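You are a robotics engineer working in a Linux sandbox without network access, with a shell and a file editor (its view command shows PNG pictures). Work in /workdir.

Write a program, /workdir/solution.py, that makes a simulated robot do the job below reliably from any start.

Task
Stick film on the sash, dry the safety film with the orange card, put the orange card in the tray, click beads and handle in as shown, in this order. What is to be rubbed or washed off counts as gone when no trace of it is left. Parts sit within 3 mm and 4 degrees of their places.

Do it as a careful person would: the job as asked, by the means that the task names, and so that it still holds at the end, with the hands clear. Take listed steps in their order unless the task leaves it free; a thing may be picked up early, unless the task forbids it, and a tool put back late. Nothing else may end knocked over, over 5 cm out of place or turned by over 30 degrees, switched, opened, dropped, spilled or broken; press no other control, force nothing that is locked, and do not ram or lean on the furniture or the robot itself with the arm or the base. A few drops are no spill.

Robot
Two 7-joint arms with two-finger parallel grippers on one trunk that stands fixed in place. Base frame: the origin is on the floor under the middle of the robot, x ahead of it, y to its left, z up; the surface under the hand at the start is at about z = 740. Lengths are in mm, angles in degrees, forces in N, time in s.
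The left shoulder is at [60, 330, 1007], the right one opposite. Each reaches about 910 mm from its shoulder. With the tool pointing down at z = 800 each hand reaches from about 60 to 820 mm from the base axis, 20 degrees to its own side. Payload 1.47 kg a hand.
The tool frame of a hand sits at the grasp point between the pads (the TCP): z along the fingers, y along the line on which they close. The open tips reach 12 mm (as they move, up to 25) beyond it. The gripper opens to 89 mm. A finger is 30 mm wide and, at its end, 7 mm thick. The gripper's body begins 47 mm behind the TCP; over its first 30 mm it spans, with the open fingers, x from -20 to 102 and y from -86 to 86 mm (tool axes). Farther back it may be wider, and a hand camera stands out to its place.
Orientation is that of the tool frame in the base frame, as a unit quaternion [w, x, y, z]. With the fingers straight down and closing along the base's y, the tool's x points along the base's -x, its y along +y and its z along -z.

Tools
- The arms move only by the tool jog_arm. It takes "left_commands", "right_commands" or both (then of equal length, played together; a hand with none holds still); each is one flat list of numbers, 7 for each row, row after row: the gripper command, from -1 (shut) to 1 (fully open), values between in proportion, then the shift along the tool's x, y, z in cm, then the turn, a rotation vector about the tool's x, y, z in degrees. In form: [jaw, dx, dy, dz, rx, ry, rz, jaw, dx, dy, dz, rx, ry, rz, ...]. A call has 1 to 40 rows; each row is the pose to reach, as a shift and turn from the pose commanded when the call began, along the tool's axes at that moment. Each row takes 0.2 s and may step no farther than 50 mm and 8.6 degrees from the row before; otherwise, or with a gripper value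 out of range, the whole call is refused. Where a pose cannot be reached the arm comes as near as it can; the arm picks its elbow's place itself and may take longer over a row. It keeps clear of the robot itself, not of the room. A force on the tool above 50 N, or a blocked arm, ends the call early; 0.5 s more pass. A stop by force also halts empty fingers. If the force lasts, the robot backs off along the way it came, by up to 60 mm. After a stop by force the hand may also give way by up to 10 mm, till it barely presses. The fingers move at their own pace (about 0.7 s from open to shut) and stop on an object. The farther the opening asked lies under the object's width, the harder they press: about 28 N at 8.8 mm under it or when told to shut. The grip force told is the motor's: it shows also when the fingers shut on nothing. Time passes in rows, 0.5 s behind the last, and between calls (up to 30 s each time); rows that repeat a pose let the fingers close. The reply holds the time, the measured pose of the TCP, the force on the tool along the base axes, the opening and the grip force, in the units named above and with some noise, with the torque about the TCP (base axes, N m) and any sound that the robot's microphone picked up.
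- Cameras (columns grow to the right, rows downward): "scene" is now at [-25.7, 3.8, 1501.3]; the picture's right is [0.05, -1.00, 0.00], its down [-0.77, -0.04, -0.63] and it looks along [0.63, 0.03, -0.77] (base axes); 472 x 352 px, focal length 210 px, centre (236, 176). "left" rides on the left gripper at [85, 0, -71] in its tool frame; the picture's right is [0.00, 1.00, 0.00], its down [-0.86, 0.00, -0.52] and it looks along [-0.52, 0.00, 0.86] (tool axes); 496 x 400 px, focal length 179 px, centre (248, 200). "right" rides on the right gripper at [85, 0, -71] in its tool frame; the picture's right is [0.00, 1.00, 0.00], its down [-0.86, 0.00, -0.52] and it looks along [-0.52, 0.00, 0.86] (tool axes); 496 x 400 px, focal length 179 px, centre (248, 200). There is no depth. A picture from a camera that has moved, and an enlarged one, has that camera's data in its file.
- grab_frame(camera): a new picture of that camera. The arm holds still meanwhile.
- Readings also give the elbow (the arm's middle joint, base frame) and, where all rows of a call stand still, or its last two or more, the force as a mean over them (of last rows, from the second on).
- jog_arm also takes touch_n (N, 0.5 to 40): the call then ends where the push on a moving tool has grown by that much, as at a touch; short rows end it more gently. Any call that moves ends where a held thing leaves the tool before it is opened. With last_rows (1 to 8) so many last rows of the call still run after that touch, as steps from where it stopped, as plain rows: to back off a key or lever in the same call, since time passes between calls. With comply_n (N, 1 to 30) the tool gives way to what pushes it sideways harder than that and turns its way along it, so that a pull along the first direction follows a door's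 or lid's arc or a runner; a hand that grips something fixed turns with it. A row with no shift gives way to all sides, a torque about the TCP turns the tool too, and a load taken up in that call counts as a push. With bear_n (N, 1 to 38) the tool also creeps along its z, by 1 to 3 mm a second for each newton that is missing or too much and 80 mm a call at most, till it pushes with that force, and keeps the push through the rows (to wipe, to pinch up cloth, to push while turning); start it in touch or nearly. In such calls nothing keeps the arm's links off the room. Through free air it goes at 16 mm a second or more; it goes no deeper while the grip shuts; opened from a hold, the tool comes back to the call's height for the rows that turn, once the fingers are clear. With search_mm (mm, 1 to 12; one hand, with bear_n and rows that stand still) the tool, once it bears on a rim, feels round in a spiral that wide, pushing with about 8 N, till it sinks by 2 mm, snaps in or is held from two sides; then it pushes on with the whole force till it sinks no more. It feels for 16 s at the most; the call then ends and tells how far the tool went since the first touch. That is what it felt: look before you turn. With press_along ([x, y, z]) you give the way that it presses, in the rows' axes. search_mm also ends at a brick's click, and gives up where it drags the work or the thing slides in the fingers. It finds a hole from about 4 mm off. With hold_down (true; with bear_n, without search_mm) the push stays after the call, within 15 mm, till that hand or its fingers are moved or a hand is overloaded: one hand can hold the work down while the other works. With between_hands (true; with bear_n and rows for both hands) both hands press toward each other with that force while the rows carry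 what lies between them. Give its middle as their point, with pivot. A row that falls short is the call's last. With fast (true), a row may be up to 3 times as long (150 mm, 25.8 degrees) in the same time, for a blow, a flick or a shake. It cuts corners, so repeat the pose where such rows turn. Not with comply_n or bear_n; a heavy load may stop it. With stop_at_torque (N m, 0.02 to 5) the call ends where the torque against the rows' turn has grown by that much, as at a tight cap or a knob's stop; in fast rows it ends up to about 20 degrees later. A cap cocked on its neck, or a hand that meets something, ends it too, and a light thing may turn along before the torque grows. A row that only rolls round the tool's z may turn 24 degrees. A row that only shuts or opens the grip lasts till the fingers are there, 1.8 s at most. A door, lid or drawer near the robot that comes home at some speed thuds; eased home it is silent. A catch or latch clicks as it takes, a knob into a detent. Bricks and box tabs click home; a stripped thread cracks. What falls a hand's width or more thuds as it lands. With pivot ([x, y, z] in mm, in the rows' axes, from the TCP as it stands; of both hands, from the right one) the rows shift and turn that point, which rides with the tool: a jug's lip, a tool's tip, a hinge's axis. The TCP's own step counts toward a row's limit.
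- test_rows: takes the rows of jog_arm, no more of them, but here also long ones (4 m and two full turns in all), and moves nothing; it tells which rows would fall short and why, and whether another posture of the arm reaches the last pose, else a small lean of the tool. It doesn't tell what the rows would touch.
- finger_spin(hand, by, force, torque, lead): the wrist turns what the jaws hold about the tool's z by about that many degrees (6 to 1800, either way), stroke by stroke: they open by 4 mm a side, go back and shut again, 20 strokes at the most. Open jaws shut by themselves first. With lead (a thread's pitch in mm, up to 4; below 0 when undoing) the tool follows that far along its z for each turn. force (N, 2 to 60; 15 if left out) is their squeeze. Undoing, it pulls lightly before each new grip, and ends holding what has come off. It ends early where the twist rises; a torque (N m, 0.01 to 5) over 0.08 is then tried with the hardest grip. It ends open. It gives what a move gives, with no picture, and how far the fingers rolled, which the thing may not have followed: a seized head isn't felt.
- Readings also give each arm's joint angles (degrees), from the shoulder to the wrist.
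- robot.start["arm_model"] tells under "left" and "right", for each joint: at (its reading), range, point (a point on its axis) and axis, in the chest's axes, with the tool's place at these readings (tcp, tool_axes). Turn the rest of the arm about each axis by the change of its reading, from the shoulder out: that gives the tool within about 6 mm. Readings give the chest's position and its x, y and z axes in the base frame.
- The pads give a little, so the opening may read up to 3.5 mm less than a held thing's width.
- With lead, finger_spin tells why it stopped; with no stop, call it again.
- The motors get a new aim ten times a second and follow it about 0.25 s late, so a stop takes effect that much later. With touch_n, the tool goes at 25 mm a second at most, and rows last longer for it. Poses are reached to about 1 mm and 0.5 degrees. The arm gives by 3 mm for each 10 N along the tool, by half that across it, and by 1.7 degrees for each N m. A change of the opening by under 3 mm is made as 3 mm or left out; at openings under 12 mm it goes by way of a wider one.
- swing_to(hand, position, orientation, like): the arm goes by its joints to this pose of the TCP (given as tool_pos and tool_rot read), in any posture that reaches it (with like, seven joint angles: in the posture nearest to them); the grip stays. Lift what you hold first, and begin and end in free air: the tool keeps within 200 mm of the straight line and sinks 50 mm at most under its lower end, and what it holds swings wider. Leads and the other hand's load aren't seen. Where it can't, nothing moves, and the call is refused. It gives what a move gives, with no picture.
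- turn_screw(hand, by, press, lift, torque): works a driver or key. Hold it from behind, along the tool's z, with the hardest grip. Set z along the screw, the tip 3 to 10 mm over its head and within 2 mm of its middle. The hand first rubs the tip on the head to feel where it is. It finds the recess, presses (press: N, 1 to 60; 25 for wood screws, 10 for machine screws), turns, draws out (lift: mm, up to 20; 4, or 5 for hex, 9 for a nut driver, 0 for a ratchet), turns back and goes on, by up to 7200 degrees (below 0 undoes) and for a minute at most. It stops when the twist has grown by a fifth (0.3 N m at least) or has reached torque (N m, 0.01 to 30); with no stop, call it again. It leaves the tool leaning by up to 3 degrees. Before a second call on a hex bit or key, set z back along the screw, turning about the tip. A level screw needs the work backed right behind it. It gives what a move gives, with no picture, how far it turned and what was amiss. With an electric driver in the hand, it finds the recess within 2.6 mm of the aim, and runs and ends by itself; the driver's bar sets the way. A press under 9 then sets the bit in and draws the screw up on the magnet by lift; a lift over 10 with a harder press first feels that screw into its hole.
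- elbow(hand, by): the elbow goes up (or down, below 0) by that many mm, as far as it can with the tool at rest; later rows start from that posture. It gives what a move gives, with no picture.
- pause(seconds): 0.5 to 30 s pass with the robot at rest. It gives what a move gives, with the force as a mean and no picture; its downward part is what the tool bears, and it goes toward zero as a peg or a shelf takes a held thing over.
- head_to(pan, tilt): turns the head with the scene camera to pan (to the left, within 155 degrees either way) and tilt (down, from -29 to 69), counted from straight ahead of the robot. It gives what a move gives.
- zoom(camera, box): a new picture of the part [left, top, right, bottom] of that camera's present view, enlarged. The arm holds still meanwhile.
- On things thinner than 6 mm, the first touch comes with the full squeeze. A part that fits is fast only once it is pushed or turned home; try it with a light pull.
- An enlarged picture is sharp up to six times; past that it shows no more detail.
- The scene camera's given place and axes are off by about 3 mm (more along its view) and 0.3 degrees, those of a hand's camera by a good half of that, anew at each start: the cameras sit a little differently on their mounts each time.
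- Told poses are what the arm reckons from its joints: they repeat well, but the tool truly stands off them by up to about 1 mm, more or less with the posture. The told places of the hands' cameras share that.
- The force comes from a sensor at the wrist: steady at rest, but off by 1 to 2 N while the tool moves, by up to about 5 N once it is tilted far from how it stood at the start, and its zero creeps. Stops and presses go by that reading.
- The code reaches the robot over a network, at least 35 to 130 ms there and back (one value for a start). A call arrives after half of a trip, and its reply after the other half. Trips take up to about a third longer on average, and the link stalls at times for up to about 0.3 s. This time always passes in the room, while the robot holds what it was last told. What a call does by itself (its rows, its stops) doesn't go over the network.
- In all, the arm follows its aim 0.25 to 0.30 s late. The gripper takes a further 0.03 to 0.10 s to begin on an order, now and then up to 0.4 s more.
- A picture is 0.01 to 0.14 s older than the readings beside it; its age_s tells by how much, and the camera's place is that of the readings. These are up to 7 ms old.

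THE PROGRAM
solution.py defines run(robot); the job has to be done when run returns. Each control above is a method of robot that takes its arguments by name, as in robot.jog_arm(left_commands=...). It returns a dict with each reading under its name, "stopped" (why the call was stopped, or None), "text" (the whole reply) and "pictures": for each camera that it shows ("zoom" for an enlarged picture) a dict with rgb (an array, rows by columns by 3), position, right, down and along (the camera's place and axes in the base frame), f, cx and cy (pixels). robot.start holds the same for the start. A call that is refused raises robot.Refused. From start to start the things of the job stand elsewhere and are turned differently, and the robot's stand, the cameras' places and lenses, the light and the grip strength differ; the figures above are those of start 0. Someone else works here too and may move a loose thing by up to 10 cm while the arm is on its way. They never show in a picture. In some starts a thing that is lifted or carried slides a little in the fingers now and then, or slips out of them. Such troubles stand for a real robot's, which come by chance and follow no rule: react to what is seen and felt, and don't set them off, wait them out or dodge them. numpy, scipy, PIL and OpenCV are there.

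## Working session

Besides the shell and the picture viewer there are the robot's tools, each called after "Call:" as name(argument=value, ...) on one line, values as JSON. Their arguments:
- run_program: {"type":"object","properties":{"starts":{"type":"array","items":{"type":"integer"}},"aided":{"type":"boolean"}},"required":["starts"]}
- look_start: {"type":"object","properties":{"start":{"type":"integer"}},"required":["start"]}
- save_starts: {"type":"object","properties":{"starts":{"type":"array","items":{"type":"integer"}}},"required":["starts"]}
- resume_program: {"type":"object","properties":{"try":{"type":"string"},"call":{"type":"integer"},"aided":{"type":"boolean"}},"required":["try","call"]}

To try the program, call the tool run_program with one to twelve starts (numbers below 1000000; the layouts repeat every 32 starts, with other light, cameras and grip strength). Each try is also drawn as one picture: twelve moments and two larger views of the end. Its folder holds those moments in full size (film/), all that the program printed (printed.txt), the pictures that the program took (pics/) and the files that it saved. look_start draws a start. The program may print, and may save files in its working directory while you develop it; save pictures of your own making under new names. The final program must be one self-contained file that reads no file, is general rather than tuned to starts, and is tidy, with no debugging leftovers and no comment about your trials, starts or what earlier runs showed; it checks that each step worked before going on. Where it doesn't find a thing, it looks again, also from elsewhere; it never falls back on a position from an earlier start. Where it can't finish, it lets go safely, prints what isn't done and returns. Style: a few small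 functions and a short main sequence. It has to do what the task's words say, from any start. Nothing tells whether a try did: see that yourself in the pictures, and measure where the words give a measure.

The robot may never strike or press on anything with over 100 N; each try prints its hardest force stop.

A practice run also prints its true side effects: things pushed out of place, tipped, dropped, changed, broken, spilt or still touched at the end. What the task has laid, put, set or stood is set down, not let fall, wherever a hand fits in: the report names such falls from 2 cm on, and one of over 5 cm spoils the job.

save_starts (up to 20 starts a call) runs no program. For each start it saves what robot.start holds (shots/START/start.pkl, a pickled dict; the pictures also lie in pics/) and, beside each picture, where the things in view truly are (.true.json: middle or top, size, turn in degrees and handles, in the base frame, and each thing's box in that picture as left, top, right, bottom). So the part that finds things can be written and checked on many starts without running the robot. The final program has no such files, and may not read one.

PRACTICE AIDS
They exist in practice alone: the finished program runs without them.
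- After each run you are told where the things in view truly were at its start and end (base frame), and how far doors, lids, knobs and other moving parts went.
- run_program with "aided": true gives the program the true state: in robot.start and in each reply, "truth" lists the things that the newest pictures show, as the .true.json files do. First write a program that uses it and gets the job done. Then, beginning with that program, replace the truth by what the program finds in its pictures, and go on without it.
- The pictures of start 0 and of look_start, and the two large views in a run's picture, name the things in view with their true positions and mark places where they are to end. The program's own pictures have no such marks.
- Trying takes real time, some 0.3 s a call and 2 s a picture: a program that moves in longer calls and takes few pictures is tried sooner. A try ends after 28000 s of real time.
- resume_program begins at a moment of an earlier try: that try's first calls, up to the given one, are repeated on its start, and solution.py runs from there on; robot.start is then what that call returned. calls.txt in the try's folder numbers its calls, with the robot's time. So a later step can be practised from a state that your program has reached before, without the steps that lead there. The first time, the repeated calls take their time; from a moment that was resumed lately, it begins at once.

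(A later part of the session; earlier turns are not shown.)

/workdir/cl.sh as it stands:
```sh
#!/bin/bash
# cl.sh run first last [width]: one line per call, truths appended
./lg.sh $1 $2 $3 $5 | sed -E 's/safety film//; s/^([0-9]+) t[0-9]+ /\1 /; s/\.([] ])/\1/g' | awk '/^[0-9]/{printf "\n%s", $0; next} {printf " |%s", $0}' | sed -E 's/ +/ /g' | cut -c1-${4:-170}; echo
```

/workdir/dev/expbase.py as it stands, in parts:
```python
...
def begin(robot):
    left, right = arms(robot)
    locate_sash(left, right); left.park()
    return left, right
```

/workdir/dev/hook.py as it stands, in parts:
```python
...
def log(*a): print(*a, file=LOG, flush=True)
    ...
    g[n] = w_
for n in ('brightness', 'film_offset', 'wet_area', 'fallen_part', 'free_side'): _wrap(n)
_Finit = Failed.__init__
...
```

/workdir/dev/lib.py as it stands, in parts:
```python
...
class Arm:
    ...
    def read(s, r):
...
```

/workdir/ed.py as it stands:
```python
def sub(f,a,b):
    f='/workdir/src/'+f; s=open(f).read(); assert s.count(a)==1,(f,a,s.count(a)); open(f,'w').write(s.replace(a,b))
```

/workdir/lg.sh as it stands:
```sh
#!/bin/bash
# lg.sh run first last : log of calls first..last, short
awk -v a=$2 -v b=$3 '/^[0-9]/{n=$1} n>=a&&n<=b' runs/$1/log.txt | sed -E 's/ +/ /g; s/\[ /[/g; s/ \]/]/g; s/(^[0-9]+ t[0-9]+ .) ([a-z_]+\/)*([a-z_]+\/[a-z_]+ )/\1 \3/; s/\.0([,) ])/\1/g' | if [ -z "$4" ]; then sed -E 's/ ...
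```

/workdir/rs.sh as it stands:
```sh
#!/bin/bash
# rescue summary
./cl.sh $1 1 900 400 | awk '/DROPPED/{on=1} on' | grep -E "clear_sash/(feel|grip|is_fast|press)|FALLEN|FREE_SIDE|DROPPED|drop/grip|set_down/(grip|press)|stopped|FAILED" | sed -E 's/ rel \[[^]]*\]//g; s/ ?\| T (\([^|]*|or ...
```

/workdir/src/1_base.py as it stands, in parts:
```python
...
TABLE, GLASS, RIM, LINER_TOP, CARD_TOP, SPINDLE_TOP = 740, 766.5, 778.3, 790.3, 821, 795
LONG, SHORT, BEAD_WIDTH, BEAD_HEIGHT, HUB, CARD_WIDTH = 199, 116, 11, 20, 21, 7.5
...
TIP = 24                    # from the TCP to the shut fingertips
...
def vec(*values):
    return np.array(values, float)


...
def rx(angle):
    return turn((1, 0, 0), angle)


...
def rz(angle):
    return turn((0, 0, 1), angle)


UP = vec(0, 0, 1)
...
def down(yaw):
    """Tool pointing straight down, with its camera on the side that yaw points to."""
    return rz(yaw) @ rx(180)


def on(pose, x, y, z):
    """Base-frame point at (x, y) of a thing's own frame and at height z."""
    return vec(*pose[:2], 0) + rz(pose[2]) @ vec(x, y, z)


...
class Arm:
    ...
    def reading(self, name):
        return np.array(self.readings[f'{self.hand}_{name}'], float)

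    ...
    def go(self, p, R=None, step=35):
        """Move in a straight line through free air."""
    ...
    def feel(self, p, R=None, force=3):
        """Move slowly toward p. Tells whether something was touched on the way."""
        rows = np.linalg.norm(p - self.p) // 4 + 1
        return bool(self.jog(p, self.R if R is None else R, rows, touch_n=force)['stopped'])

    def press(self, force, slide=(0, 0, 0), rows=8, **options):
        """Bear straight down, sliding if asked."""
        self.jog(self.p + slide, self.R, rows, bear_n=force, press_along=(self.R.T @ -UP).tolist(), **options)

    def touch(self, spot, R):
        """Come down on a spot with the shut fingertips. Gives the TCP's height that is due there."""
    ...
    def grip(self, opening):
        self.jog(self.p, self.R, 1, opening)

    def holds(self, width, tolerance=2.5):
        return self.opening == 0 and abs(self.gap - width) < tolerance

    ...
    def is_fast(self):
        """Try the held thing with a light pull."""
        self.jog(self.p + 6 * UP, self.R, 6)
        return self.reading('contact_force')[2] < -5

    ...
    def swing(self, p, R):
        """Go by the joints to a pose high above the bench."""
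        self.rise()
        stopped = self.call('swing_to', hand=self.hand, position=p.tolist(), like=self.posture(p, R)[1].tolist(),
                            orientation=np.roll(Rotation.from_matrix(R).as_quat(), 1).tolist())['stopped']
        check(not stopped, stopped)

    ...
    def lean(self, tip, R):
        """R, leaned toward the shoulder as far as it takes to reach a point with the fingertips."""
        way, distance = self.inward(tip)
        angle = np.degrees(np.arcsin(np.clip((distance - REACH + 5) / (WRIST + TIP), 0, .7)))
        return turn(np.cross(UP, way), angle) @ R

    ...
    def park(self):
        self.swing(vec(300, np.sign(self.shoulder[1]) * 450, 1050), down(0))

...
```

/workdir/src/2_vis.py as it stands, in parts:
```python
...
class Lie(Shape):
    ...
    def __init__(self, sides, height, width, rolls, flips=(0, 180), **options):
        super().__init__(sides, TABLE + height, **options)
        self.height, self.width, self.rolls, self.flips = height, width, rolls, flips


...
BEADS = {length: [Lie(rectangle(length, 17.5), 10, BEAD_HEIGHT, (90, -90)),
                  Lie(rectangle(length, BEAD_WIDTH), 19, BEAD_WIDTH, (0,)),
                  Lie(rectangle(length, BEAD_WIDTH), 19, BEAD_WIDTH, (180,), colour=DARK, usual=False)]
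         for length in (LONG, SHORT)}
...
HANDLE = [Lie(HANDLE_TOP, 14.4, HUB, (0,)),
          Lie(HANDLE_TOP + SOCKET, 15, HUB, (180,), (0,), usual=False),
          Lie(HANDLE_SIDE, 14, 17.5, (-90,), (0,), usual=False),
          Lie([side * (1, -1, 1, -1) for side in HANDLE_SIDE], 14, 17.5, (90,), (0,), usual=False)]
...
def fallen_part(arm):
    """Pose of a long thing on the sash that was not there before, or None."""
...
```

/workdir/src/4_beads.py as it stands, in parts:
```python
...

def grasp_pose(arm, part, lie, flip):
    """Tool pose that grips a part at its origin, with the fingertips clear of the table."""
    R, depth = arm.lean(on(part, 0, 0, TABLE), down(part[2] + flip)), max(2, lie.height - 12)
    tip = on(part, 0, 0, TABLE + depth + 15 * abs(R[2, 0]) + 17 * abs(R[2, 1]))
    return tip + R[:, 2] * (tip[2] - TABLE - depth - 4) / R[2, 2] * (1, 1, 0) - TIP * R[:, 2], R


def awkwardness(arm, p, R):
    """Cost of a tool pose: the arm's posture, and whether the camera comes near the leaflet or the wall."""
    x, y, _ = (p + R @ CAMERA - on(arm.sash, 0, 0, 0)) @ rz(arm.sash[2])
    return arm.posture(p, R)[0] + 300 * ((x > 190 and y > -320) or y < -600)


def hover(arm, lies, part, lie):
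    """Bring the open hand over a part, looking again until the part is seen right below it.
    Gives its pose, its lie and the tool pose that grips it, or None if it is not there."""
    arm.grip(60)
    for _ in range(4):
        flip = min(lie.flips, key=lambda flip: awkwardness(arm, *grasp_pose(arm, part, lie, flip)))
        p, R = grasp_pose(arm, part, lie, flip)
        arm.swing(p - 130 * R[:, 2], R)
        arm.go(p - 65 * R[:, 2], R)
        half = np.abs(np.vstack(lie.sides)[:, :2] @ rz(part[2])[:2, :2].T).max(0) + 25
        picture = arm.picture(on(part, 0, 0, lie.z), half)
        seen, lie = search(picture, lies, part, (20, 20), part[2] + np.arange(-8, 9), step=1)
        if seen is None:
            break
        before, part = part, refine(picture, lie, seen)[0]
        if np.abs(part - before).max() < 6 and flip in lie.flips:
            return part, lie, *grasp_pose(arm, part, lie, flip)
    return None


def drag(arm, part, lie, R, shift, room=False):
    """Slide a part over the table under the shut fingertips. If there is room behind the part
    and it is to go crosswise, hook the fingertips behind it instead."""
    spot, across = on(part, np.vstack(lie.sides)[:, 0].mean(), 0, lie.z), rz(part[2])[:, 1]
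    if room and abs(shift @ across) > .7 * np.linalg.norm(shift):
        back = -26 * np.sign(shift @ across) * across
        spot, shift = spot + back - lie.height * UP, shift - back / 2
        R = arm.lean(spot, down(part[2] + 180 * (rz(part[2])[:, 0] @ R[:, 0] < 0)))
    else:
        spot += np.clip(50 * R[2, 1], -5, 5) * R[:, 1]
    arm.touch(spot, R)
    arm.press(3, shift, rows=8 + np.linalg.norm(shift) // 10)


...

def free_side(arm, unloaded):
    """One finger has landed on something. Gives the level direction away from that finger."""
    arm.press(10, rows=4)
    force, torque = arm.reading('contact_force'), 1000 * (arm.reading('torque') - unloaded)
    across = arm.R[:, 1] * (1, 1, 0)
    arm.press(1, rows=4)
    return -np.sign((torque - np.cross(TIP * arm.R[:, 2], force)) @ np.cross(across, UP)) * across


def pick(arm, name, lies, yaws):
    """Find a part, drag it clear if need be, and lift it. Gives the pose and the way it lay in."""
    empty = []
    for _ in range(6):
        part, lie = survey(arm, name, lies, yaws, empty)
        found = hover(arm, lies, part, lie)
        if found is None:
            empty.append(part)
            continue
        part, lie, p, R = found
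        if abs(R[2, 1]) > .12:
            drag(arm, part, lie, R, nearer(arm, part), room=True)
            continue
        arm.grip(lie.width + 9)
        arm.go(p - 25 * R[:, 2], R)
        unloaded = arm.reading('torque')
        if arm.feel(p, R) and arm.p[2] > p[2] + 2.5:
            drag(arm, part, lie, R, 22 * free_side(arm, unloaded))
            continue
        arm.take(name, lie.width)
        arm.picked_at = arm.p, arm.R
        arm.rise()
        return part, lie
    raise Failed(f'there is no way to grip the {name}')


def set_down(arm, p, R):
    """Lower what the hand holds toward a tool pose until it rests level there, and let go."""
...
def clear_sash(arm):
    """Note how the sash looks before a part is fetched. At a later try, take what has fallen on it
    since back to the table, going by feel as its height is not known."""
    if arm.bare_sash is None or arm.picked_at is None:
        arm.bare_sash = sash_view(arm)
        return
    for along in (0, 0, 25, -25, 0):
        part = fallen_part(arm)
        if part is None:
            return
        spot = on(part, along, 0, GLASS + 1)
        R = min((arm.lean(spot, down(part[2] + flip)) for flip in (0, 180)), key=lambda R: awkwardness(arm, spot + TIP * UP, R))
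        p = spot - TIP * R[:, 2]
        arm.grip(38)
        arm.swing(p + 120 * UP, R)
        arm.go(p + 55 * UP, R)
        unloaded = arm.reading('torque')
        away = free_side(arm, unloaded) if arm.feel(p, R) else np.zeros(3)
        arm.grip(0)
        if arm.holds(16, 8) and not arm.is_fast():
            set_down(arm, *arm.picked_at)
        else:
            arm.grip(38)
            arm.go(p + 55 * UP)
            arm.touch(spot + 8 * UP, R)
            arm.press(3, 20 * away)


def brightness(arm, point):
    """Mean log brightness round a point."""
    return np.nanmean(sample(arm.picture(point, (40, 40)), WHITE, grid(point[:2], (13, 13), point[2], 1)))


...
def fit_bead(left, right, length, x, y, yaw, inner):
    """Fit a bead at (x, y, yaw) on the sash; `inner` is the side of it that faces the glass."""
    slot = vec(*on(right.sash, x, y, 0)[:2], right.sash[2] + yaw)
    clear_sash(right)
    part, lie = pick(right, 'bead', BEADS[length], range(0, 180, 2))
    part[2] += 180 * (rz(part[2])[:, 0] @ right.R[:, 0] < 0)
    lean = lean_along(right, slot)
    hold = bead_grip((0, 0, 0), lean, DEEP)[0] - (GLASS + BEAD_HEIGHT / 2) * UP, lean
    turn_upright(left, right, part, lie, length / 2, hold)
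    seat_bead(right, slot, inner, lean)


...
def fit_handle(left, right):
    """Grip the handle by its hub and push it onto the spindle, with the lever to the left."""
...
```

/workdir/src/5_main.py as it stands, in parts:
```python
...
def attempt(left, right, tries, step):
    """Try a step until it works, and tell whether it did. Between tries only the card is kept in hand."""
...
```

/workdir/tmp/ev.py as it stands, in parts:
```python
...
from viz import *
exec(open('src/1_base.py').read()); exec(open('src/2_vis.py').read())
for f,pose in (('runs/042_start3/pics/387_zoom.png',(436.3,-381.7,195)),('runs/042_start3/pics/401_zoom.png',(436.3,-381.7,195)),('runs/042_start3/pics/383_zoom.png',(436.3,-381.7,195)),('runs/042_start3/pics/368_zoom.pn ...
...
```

View /workdir/tmp/m.png

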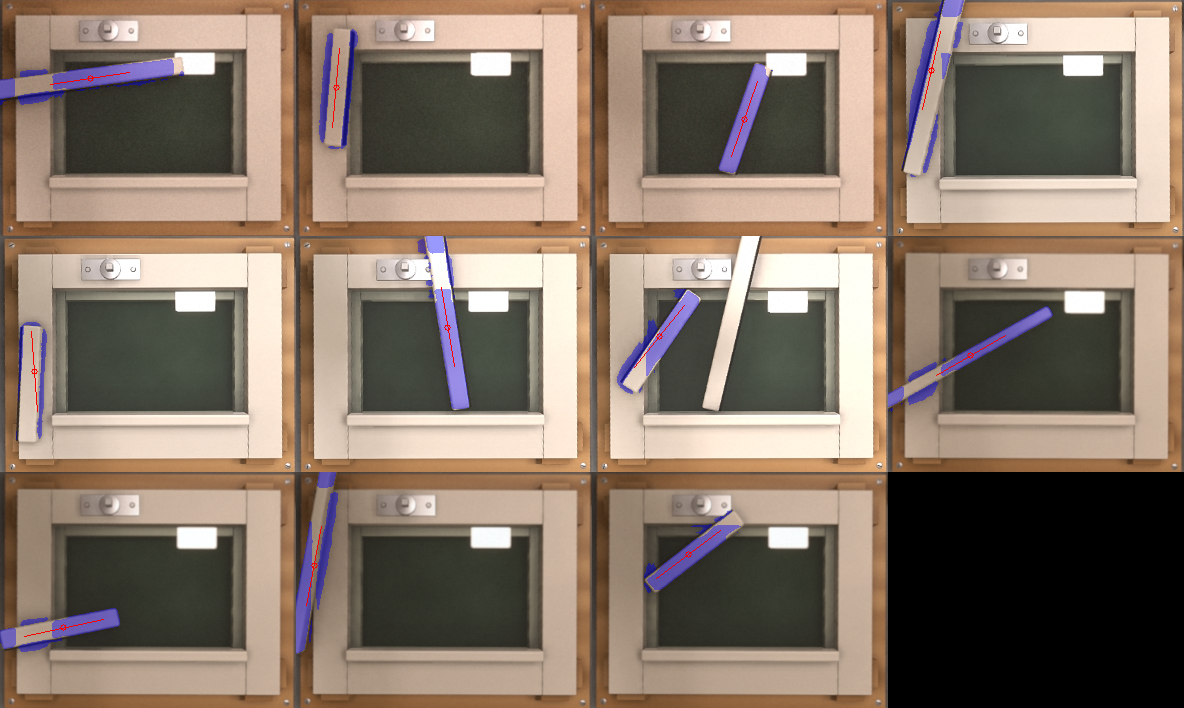

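```bash
cd /workdir && python3 - <<'E'
from ed import sub
f='4_beads.py'
s=open('src/'+f).read()
a=s.index('    for along in (0, 0, 25'); b=s.index('def brightness')
sub(f,s[a:b],'''    for along in (0, 0, 25, -25, 0):
        part = fallen_part(arm)
        if part is None:
            return
        spot = on(part, along, 0, GLASS + 1)
        p, R = min((grasp_pose(arm, part, spot, flip) for flip in (0, 180)), key=lambda pose: awkwardness(arm, *pose))
        arm.grip(32)
        arm.swing(p + 120 * UP, R)
        arm.go(p + 55 * UP, R)
        away = descend(arm, p, R)
        arm.grip(0)
        if arm.holds(16, 8) and not arm.is_fast():
            set_down(arm, *arm.picked_at)
        else:
            arm.grip(32)
            arm.go(p + 55 * UP)
            arm.touch(spot + 8 * UP, R)
            arm.press(3, 20 * away)


''')
a=s.index('def grasp_pose'); b=s.index('def awkwardness')
sub(f,s[a:b],'''def grasp_pose(arm, part, level, flip):
    """Tool pose that grips a part at its origin, with the fingertips down to a level."""
    R = arm.lean(on(part, 0, 0, level), down(part[2] + flip))
    raised = 15 * abs(R[2, 0]) + 17 * abs(R[2, 1])
    return on(part, 0, 0, level + raised) + R[:, 2] * (raised - 4) / R[2, 2] * (1, 1, 0) - TIP * R[:, 2], R


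def easiest_grasp(arm, part, level, flips=(0, 180)):
    return min((grasp_pose(arm, part, level, flip) for flip in flips), key=lambda pose: awkwardness(arm, *pose))


''')
sub(f,'''        p, R = min((grasp_pose(arm, part, spot, flip) for flip in (0, 180)), key=lambda pose: awkwardness(arm, *pose))
''','''        p, R = easiest_grasp(arm, vec(*spot[:2], part[2]), spot[2])
''')
sub(f,'''        flip = min(lie.flips, key=lambda flip: awkwardness(arm, *grasp_pose(arm, part, lie, flip)))
        p, R = grasp_pose(arm, part, lie, flip)
''','''        p, R = easiest_grasp(arm, part, lie.level, lie.flips)
''')
sub(f,'''        if np.abs(part - before).max() < 6 and flip in lie.flips:
            return part, lie, *grasp_pose(arm, part, lie, flip)
''','''        if np.abs(part - before).max() < 6 and flip_of(part, R) in lie.flips:
            return part, lie, *grasp_pose(arm, part, lie.level, flip_of(part, R))
''')
sub(f,'''def awkwardness(''','''def flip_of(part, R):
    """Yaw of a hand that is lined up with a part, counted from the part: 0 or 180."""
    return 180 * (rz(part[2])[:, 0] @ R[:, 0] < 0)


def awkwardness(''')
sub(f,"down(part[2] + 180 * (rz(part[2])[:, 0] @ R[:, 0] < 0))","down(part[2] + flip_of(part, R))")
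sub(f,"part[2] += 180 * (rz(part[2])[:, 0] @ right.R[:, 0] < 0)","part[2] += flip_of(part, right.R)")
a=s.index('def free_side'); b=s.index('def pick(')
sub(f,s[a:b],'''def descend(arm, p, R):
    """Lower the open fingers to a pose. If one of them lands on something before that, stop just
    above it and give the level direction away from that finger; else give a zero vector."""
    unloaded = arm.reading('torque')
    if not arm.feel(p, R) or arm.p[2] < p[2] + 2.5:
        return np.zeros(3)
    arm.press(10, rows=4)
    force, torque = arm.reading('contact_force'), 1000 * (arm.reading('torque') - unloaded)
    arm.press(1, rows=4)
    arm.go(arm.p + 3 * UP)
    across = R[:, 1] * (1, 1, 0)
    return -np.sign((torque - np.cross(TIP * R[:, 2], force)) @ np.cross(across, UP)) * across


''')
sub(f,'''        unloaded = arm.reading('torque')
        if arm.feel(p, R) and arm.p[2] > p[2] + 2.5:
            drag(arm, part, lie, R, 22 * free_side(arm, unloaded))
''','''        away = descend(arm, p, R)
        if away.any():
            drag(arm, part, lie, R, 22 * away)
''')
sub('2_vis.py','''        self.height, self.width, self.rolls, self.flips = height, width, rolls, flips
''','''        self.width, self.rolls, self.flips = width, rolls, flips
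        self.level = TABLE + max(2, height - 12)
''')
sub(f,"spot, shift = spot + back - lie.height * UP, shift - back / 2","spot, shift = vec(*(spot + back)[:2], TABLE), shift - back / 2")
E
sed -i "s/'free_side')/'descend')/" dev/hook.py; sed -i 's/FREE_SIDE/DESCEND/; s/clear_sash\\\/(feel/clear_sash\\\/(feel/' rs.sh
./exp.sh <<'E'
def run(robot):
    left, right = begin(robot)
    rng = np.random.default_rng(int(abs(right.sash[0] * 1000)) % 1000)
    def drop(name, lies, yaws):
        clear_sash(right)
        pick(right, name, lies, yaws)
        right.swing(on(right.sash, rng.uniform(-90, 10), rng.uniform(-140, 0), rng.uniform(880, 910)), down(rng.uniform(-90, 10)) @ rx(rng.uniform(-20, 20)))
        right.grip(50); right.park()
        log('      DROPPED')
    for a in ((LONG, 64.5, 0, -90, -1), (LONG, -64.5, 0, -90, 1), (SHORT, 0, 94.5, 0, -1), (SHORT, 0, -94.5, 0, 1)):
        if a[4] == 1: attempt(left, right, 2, lambda: drop('bead', BEADS[a[0]], range(0, 180, 2)))
        attempt(left, right, 3, lambda: fit_bead(left, right, *a))
    for k in range(4):
        attempt(left, right, 2, lambda: drop('handle', HANDLE, range(0, 360, 4)))
    attempt(left, right, 3, lambda: fit_handle(left, right))
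E
```

```text
(no output)
```

Call:
run_program(starts=[72,69,74,104], aided=true)

```text
start 72: the program ran to its end; ended at 1307 s after 859 calls; force stops 1, the hardest at 60 N; side effects: none; picture: runs/050_start72/film.png
truly, at the start (base frame, mm): safety film middle [694.0, 210.0, 790.0], turned -90.0 degrees; orange card middle [513.0, 135.0, 785.0], turned -90.0 degrees; tray top [546.0, 328.0, 744.0], turned -84.0 degrees; long bead middle [562.0, -286.0, 745.0], turned 0.0 degrees; short bead middle [686.0, -490.0, 745.0], turned 42.0 degrees; long bead middle [818.0, -237.0, 745.0], turned -82.0 degrees; short bead middle [509.0, -394.0, 745.0], turned -65.0 degrees; sash handle middle [864.0, -429.0, 749.0], turned 79.0 degrees; small sash middle [640.0, -100.0, 773.0], turned -90.0 degrees
truly, at the end (base frame, mm): safety film middle [694.0, 210.0, 790.0], turned -90.0 degrees; orange card middle [512.0, -330.0, 743.0], turned -5.0 degrees; tray top [546.0, 328.0, 744.0], turned -84.0 degrees; long bead middle [705.0, -100.0, 777.0], turned -90.0 degrees; short bead middle [640.0, -194.0, 777.0], turned -90.0 degrees; long bead middle [576.0, -100.0, 777.0], turned -90.0 degrees; short bead middle [640.0, -6.0, 777.0], turned -90.0 degrees; sash handle middle [553.0, -98.0, 794.0], turned -91.0 degrees; small sash middle [640.0, -100.0, 773.0], turned -90.0 degrees; drip tray middle [546.0, 328.0, 751.0], turned -84.0 degrees; sash leaflet middle [971.0, -131.0, 873.0], turned -89.0 degrees
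At 1024 s: stopped in row 1 (right hand): the force on the tool passed its limit at 60 N (the readings are from after the stop); the commanded pose is now the measured one.

start 69: the program ran to its end; ended at 827 s after 535 calls; force stops 0; side effects: none; picture: runs/050_start69/film.png
truly, at the start (base frame, mm): safety film middle [594.0, 260.0, 790.0], turned -90.0 degrees; orange card middle [413.0, 185.0, 785.0], turned -90.0 degrees; tray top [455.0, 372.0, 744.0], turned -56.0 degrees; long bead middle [480.0, -505.0, 745.0], turned -166.0 degrees; short bead middle [395.0, -396.0, 745.0], turned 136.0 degrees; long bead middle [758.0, -383.0, 745.0], turned -26.0 degrees; short bead middle [533.0, -356.0, 745.0], turned 79.0 degrees; sash handle middle [625.0, -327.0, 749.0], turned -94.0 degrees; small sash middle [540.0, -50.0, 773.0], turned -90.0 degrees; drip tray middle [455.0, 372.0, 751.0], turned -56.0 degrees
truly, at the end (base frame, mm): safety film middle [594.0, 260.0, 790.0], turned -90.0 degrees; orange card middle [413.0, 185.0, 785.0], turned -90.0 degrees; tray top [455.0, 372.0, 744.0], turned -56.0 degrees; long bead middle [604.0, -50.0, 777.0], turned 90.0 degrees; short bead middle [540.0, -144.0, 777.0], turned -90.0 degrees; long bead middle [476.0, -50.0, 777.0], turned -90.0 degrees; short bead middle [540.0, 44.0, 777.0], turned 90.0 degrees; sash handle middle [452.0, -48.0, 794.0], turned -90.0 degrees; small sash middle [540.0, -50.0, 773.0], turned -90.0 degrees; sash leaflet middle [780.0, -56.0, 873.0], turned -90.0 degrees; drip tray middle [455.0, 372.0, 751.0], turned -56.0 degrees

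start 74: the program ran to its end; ended at 1644 s after 1157 calls; force stops 1, the hardest at 56 N; side effects: sash handle on the floor; picture: runs/050_start74/film.png
truly, at the start (base frame, mm): safety film middle [644.0, 160.0, 790.0], turned -90.0 degrees; orange card middle [463.0, 85.0, 785.0], turned -90.0 degrees; tray top [462.0, 248.0, 744.0], turned -81.0 degrees; long bead middle [508.0, -594.0, 745.0], turned -180.0 degrees; short bead middle [706.0, -483.0, 745.0], turned -129.0 degrees; long bead middle [490.0, -348.0, 745.0], turned 176.0 degrees; short bead middle [436.0, -445.0, 745.0], turned 58.0 degrees; sash handle middle [524.0, -453.0, 749.0], turned 84.0 degrees; drip tray middle [462.0, 248.0, 751.0], turned -81.0 degrees; small sash middle [590.0, -150.0, 773.0], turned -90.0 degrees
truly, at the end (base frame, mm): safety film middle [644.0, 160.0, 790.0], turned -90.0 degrees; orange card middle [465.0, 85.0, 784.0], turned -90.0 degrees; tray top [462.0, 248.0, 744.0], turned -81.0 degrees; long bead middle [654.0, -150.0, 777.0], turned 90.0 degrees; short bead middle [590.0, -245.0, 777.0], turned -90.0 degrees; long bead middle [526.0, -150.0, 777.0], turned 90.0 degrees; short bead middle [590.0, -56.0, 777.0], turned 90.0 degrees; sash handle middle [218.0, -213.0, 7.0], turned -67.0 degrees; drip tray middle [462.0, 248.0, 751.0], turned -81.0 degrees
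At 762 s: stopped in row 1 (right hand): the force on the tool passed its limit at 56 N (the readings are from after the stop); the commanded pose is now the measured one.
At 901 s: the handle is not to be seen.
At 1041 s: the handle is not to be seen.
At 1194 s: the handle is not to be seen.
At 1353 s: the handle is not to be seen.
At 1496 s: the handle is not to be seen.
At 1634 s: the handle is not to be seen.

start 104: the program ran to its end; ended at 947 s after 627 calls; force stops 0; side effects: none; picture: runs/050_start104/film.png
truly, at the start (base frame, mm): safety film middle [694.0, 210.0, 790.0], turned -90.0 degrees; orange card middle [513.0, 135.0, 785.0], turned -90.0 degrees; tray top [546.0, 328.0, 744.0], turned -84.0 degrees; long bead middle [562.0, -286.0, 745.0], turned 0.0 degrees; short bead middle [687.0, -490.0, 745.0], turned 42.0 degrees; long bead middle [818.0, -237.0, 745.0], turned -82.0 degrees; short bead middle [509.0, -393.0, 745.0], turned -65.0 degrees; sash handle middle [864.0, -429.0, 749.0], turned 79.0 degrees; small sash middle [640.0, -100.0, 773.0], turned -90.0 degrees; drip tray middle [546.0, 328.0, 751.0], turned -84.0 degrees
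truly, at the end (base frame, mm): safety film middle [694.0, 210.0, 790.0], turned -90.0 degrees; orange card middle [513.0, 135.0, 785.0], turned -90.0 degrees; tray top [546.0, 328.0, 744.0], turned -84.0 degrees; long bead middle [705.0, -100.0, 777.0], turned -90.0 degrees; short bead middle [641.0, -194.0, 777.0], turned 90.0 degrees; long bead middle [576.0, -100.0, 777.0], turned -90.0 degrees; short bead middle [640.0, -6.0, 777.0], turned -90.0 degrees; sash handle middle [762.0, -379.0, 747.0], turned -36.0 degrees; drip tray middle [546.0, 328.0, 751.0], turned -84.0 degrees
At 396 s: the bead is not between the fingers.
At 429 s: stopped (right hand): the held thing left the tool; the commanded pose is now the measured one.
At 660 s: stopped (right hand): the held thing left the tool; the commanded pose is now the measured one.
At 712 s: stopped in row 4 (right hand): the held thing left the tool; the commanded pose is now the measured one.
At 748 s: the handle is not between the fingers.
At 778 s: the handle is not between the fingers.
At 808 s: the handle is not between the fingers.
At 838 s: the handle is not between the fingers.
At 871 s: the handle is not between the fingers.
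At 903 s: the handle is not between the fingers.
At 933 s: the handle is not between the fingers.
```

```bash
cd /workdir && cat > rs.sh <<'E'
#!/bin/bash
# rescue summary: run first last width
./cl.sh $1 $2 $3 500 | grep -E "descend/feel|clear_sash/(grip|is_fast|press)|FALLEN|DESCEND|DROPPED|drop/grip|set_down/(grip)|stopped|FAILED|take/grip" | sed -E 's/ rel \[[^]]*\]//g; s/ ?\| T (\([^|]*|tray[^|]*|[a-z]* bead \([-0-9]*, [-0-9]*, 777\)[^|]*)//g; s/ r (clear_sash\/|fallen_part\/|sash_view\/)/ /; s/\{[^}]*\} //' | grep -v "gap 3[12][.0-9]* *$" | cut -c1-${4:-170}
E
./rs.sh 050_start72 560 700
```

```text
670 r descend/feel [524.7 77.9 795.5] F [-7 -4 5] gap 27.5 TOUCH | T orange card (515, 135, 785) -90 12 (748, 821)
673 r descend/go [524.9 78.9 799] F [-4 0 0] gap 27.2 | T orange card (515, 136, 785) -90 12 (748, 822) | DESCEND [-1 0.07 0]
678 r touch/go [517.9 110.3 813.9] F [-11 -4 6] gap 8.3 stopped in row 1 (right hand): the force on the tool passed its limit at 60 N (the readings are from after the sto
685 r set_down/grip [565.4 -299.3 804.5] F [-1 0 0] gap 19.2 | T orange card (512, -298, 776) -4 5 (740, 812)
695 r look_down/picture [570.9 -102.9 1071.6] F [0 0 0] gap 27.2 | FALLEN_PART [605.17 -106.97 83.2]
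699 r descend/feel [605.3 -106.8 809.3] F [1 0 0] gap 32 TOUCH
```

```bash
cd /workdir && ./rs.sh 050_start74 400 540; echo; ./cl.sh 050_start104 455 505 260 | grep -E "picture|take|descend|FAILED" | sed -E 's/ rel \[[^]]*\]//g'
```

```text
496 r pick/go [479 30 795.6] F [-2 -2 2] gap 34.9 stopped in row 1 (right hand): the force on the tool passed its limit at 56 N (the readings are from after the stop); th
505 r look_down/picture [521.6 -151.1 1070] F [0 0 -1] gap 42.8 | FALLEN_PART None

455 r rise/go [773.4 -348.2 890.7] F [0 -1 -1] gap 0 stopped in row 4 (right hand): the held thing left the tool; the commanded pose is now the measured one | T sash handle (765, -374, 747) -43 176 (734, 759) | FAILED stopped in row 4 (right h
468 r look_down/picture [571.6 -99.2 1071.7] F [0 -1 0] gap 15.9 | FALLEN_PART None
471 r look_down/picture [531.4 -400.7 1072.3] F [0 -1 0] gap 15.9 | match 0.84 [798.1 -402.3 320] 754.4
475 r hover/picture [783 -401.8 834] F [0 -1 0] gap 60.3 | match 0.96 [794.1 -401.3 318] 754.4 | match 0.92 [794.1 -401.3 318] 755 | match 0.75 [793.1 -403.3 318] 754 | match 0.82 [794.1 -399.3 317] 754 | refine [793.88 -401.59 317.64] 1 1.0
478 r descend/feel {'t': 3} [790.9 -400.3 770] F [0 -1 0] gap 30.3 | DESCEND [0 0 0]
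479 r take/grip [790.9 -400.2 771] F [0 -1 2] gap 18 | T sash handle (765, -374, 747) -42 174 (734, 760)
480 r take/grip [790.6 -400.3 770.6] F [0 -1 0] gap 29.7 | T sash handle (765, -374, 747) -42 176 (734, 759) | FAILED the handle is not between the fingers
489 r look_down/picture [570.6 -101.9 1071.7] F [0 -1 0] gap 37.5 | FALLEN_PART None
492 r look_down/picture [531.1 -400.6 1073.5] F [0 -1 0] gap 37.5 | match 0.83 [798.1 -402.3 320] 754.4
496 r hover/picture [782.9 -401 833.8] F [0 -1 0] gap 59.7 | match 0.96 [795.1 -401.3 319] 754.4 | match 0.89 [794.1 -401.3 319] 755 | match 0.73 [793.1 -402.3 320] 754 | match 0.83 [795.1 -400.3 318] 754 | refine [794.43 -401.47 318.8] 1 1.0
499 r descend/feel {'t': 3} [790 -401.3 769.4] F [0 -1 0] gap 29.7 | DESCEND [0 0 0]
500 r take/grip [790.6 -400.6 771.2] F [0 -1 3] gap 18 | T sash handle (764, -375, 747) -41 174 (734, 760)
501 r take/grip [789.7 -401.2 768.9] F [0 -1 0] gap 29.7 | T sash handle (764, -375, 747) -41 176 (734, 759) | FAILED the handle is not between the fingers
```

```bash
cd /workdir && ./rs.sh 050_start72 415 560 150; echo; ./rs.sh 050_start74 340 400 150;  echo; ./rs.sh 050_start69 345 535 150
```

```text
417 r look_down/picture [572.2 -101.6 1070.9] F [0 0 0] gap 25.3 | FALLEN_PART None
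427 r descend/feel [800.5 -354.8 770.2] F [0 0 0] gap 30.4 | DESCEND [0 0 0]
428 r take/grip [800.6 -354.9 770.2] F [0 0 0] gap 20.8 | T sash handle (768, -374, 749) 29 0 (740, 758)
432 r drop/grip [585 -204 899.3] F [0 0 0] gap 49.6 thud | T sash handle (520, -298, 753) 4 14 (740, 767)
435 r park/swing [300.7 -449.7 1049.5] F [0 0 0] gap 49.6 | DROPPED
438 r look_down/picture [571.9 -98.6 1071.2] F [0 0 0] gap 49.6 | FALLEN_PART None
448 r descend/feel [562.3 -299.5 766.2] F [0 0 0] gap 29.4 | DESCEND [0 0 0]
449 r take/grip [562.4 -299.5 766.5] F [0 0 0] gap 20.8 | T sash handle (520, -295, 749) -6 0 (740, 758)
453 r drop/grip [589.3 -117 904.5] F [0 0 -1] gap 49.6 thud | T sash handle (592, -109, 775) 87 0 (766, 784)
456 r park/swing [299.7 -450.1 1050.5] F [0 0 0] gap 49.6 | DROPPED
459 r look_down/picture [572.1 -100.1 1070.1] F [0 0 0] gap 49.6 | FALLEN_PART [593.89 -114.4 85.92]
463 r descend/feel [593.6 -114.4 812.4] F [0 0 1] gap 31.7 TOUCH
466 r descend/go [593.7 -114.5 814.4] F [0 0 0] gap 31.7 | DESCEND [1 -0.07 0]
467 grip [593.9 -114.4 815.2] F [0 0 0] gap 0 
474 press [613.3 -116.6 800.9] F [0 0 0] gap 0 | T sash handle (594, -109, 775) 87 0 (766, 784)
479 r look_down/picture [573 -101.1 1071.1] F [0 0 0] gap 0 | FALLEN_PART [595.36 -113.19 85.91]
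483 r descend/feel [595.3 -112.8 812.3] F [0 0 0] gap 32 TOUCH
486 r descend/go [594.7 -113 813.9] F [0 0 0] gap 32 | DESCEND [1 -0.07 0]
487 grip [594.7 -112.8 814] F [0 0 0] gap 0 
494 press [615 -114.7 800.5] F [0 0 0] gap 0 | T sash handle (597, -109, 775) 86 0 (766, 784)
499 r look_down/picture [572.1 -101.4 1070.4] F [0 0 0] gap 0 | FALLEN_PART [598.42 -111.72 84.9]
503 r descend/feel [601.4 -87.9 812.1] F [1 0 0] gap 31.7 TOUCH
506 r descend/go [600.5 -87.4 805.5] F [2 0 -1] gap 32 | DESCEND [1 -0.09 0]
507 grip [600.4 -86.7 808.8] F [0 1 3] gap 0 | T sash handle (598, -108, 775) 84 0 (766, 784)
514 press [620.7 -89.6 803.5] F [0 0 0] gap 0 | T sash handle (599, -107, 775) 84 0 (766, 784)
519 r look_down/picture [571 -100.9 1071.3] F [0 0 0] gap 0 | FALLEN_PART [600.33 -108.9 82.67]
523 r descend/feel [597.1 -133.7 812.2] F [-1 0 1] gap 32 TOUCH
526 r descend/go [597.3 -133.9 814.6] F [0 0 0] gap 32 | DESCEND [0.99 -0.13 0]
527 grip [597.4 -133.9 814.8] F [0 0 0] gap 0 
534 press [617.2 -136.7 801.5] F [0 0 0] gap 0 | T sash handle (601, -107, 775) 84 0 (766, 784)
539 r look_down/picture [572.1 -101.2 1071.6] F [0 -1 0] gap 0 | FALLEN_PART [602.02 -108.13 83.1]
543 r descend/feel [602.1 -108.3 812.4] F [-1 0 1] gap 32 TOUCH
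546 r descend/go [602.3 -108.1 815.2] F [0 0 0] gap 32 | DESCEND [0.99 -0.12 0]
547 grip [602.3 -108 815.2] F [0 0 0] gap 0 
554 press [622.3 -110.3 802.3] F [0 -1 2] gap 0 | T sash handle (612, -109, 779) 83 47 (764, 793)

341 r park/swing [299.8 -449.8 1049.3] F [0 0 0] gap 49.6 | DROPPED
344 r look_down/picture [522.2 -151.4 1070.7] F [0 0 0] gap 49.6 | FALLEN_PART [587.87 -167.04 88.28]
348 r descend/feel [588.2 -167.4 791.4] F [0 0 0] gap 31.6 | DESCEND [0 0 0]
349 grip [589 -167.1 792.2] F [0 0 3] gap 13.6 | T sash handle (588, -169, 776) 89 0 (766, 785)
350 is_fast [587.9 -167.6 796.7] F [0 0 -1] gap 13.6 | T sash handle (588, -170, 780) 89 0 (771, 789)
356 r set_down/grip [531.2 -409.4 765.3] F [0 0 0] gap 25.6 
362 r look_down/picture [522 -150.2 1070.3] F [0 0 -1] gap 25.6 | FALLEN_PART None
372 r descend/feel [535.8 -369.9 766.6] F [0 0 0] gap 29.5 | DESCEND [0 0 0]
373 r take/grip [535.6 -370 766.6] F [-1 0 0] gap 20.9 
377 r drop/grip [521.1 -183.8 885.6] F [0 0 0] gap 49.6 thud | T sash handle (255, -296, 16) 121 90 (-4, 37)
380 r park/swing [299.8 -450.4 1049.7] F [0 0 -1] gap 49.6 | DROPPED
383 r look_down/picture [521.5 -148.5 1070.8] F [0 0 0] gap 49.6 | FALLEN_PART None

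345 r drop/grip [507.8 -107.5 903] F [0 0 -1] gap 49.6 thud | T sash handle (535, -99, 775) 158 0 (766, 784)
348 r park/swing [300.6 -449.5 1049.6] F [0 0 0] gap 49.6 | DROPPED
351 r look_down/picture [471.8 -48.7 1071] F [0 0 0] gap 49.6 | FALLEN_PART [534.01 -95.99 -21.35]
355 r descend/feel [533.8 -96.1 791.4] F [0 0 0] gap 31.5 | DESCEND [0 0 0]
356 grip [533.8 -96.2 791.4] F [0 -1 0] gap 13.7 | T sash handle (536, -96, 776) 161 0 (766, 785)
357 is_fast [532.9 -95.8 797] F [0 0 -1] gap 13.7 | T sash handle (535, -96, 781) 161 0 (772, 790)
363 r set_down/grip [623 -369 765] F [0 0 0] gap 25.6 
369 r look_down/picture [471.7 -50 1071.4] F [0 0 0] gap 25.6 | FALLEN_PART None
379 r descend/feel [622.5 -407.9 766.1] F [0 0 -1] gap 29.6 | DESCEND [0 0 0]
380 r take/grip [622.4 -407.9 765.9] F [0 0 -1] gap 20.7 | T sash handle (625, -366, 749) -92 0 (740, 758)
384 r drop/grip [506.3 -124.5 899.6] F [0 0 -1] gap 49.6 thud| T sash handle (508, -116, 789) 18 16 (766, 812)
387 r park/swing [299.6 -450.5 1049.9] F [0 0 -1] gap 49.6 | DROPPED
390 r look_down/picture [471.1 -48.3 1070.4] F [0 0 0] gap 49.6 | FALLEN_PART [514.02 -115.35 22.42]
394 r descend/feel [514.3 -115.5 811.6] F [0 0 -1] gap 31.5 TOUCH
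397 r descend/go [513.8 -115.5 813.5] F [0 0 -1] gap 31.5 | DESCEND [-0.38 0.92 -0]
398 grip [513.9 -115.5 814.4] F [0 0 -1] gap 13.7 | T sash handle (509, -117, 789) 20 15 (766, 812)
399 is_fast [514.2 -115.9 820.1] F [0 0 -2] gap 13.7 | T sash handle (509, -118, 795) 20 15 (772, 817)
405 r set_down/grip [623.9 -407.7 771.9] F [0 0 0] gap 25.3 
411 r look_down/picture [472 -50.9 1070.5] F [0 0 -1] gap 25.3 | FALLEN_PART None
421 r descend/feel [627.2 -370.7 766.4] F [0 0 0] gap 30.4 | DESCEND [0 0 0]
422 r take/grip [627.3 -370.7 766.6] F [0 0 0] gap 20.7 | T sash handle (625, -413, 749) 86 0 (740, 758)
426 r drop/grip [518.3 -161 891.1] F [0 0 0] gap 49.6 | T sash handle (398, -240, 750) -62 85 (737, 764)
429 r park/swing [299.3 -450.5 1049.8] F [0 0 -1] gap 49.6 | DROPPED
432 r look_down/picture [472.4 -51.2 1071.3] F [0 0 -1] gap 49.6 | FALLEN_PART None
442 r descend/feel [425.9 -274.4 765.8] F [0 0 -1] gap 26.4 | DESCEND [0 0 0]
443 r take/grip [426.1 -273.9 766.6] F [0 0 -1] gap 18.1 | T sash handle (399, -239, 749) -52 91 (736, 762)
447 r drop/grip [473.7 -99.2 887.3] F [0 0 0] gap 50.4 thud | T sash handle (448, -40, 785) 0 166 (764, 806)
450 r park/swing [299.7 -450.5 1050.2] F [0 0 0] gap 50.4 | DROPPED
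453 r look_down/picture [472.4 -51.9 1072.5] F [0 0 -1] gap 50.4 | FALLEN_PART [457.63 -44.18 3.92]
457 r descend/feel [457.6 -43.7 811.9] F [-1 0 0] gap 32.5 TOUCH
460 r descend/go [457.7 -43.7 814.6] F [0 0 -1] gap 32.5 | DESCEND [-0.07 1 -0]
461 grip [457.7 -43.9 814.5] F [0 -1 0] gap 12.7 | T sash handle (448, -44, 785) 2 166 (764, 806)
462 is_fast [457.6 -44.3 820.5] F [0 0 -2] gap 12.7 | T sash handle (448, -44, 791) 2 166 (770, 812)
468 r set_down/grip [426.9 -272.6 776.6] F [0 0 -1] gap 24.9 
474 r look_down/picture [472.1 -50.3 1071.1] F [0 0 -1] gap 24.9 | FALLEN_PART None
484 r descend/feel [444.7 -295.7 767.1] F [0 0 -1] gap 30 | DESCEND [0 0 0]
485 r take/grip [444.7 -295.7 767.2] F [0 0 0] gap 20.7 
524 r descend/feel [513.7 -379.7 765.9] F [0 0 0] gap 29.6 | DESCEND [0 0 0]
525 r take/grip [513.6 -379.6 766] F [0 0 0] gap 20.7 | T sash handle (514, -338, 749) -89 0 (740, 758)
532 r push_home/press [451.2 -90.6 809.8] F [0 0 -1] gap 20.7 snap stopped in row 8 (right hand): it sank and bears again, or is held from two sides; 
```

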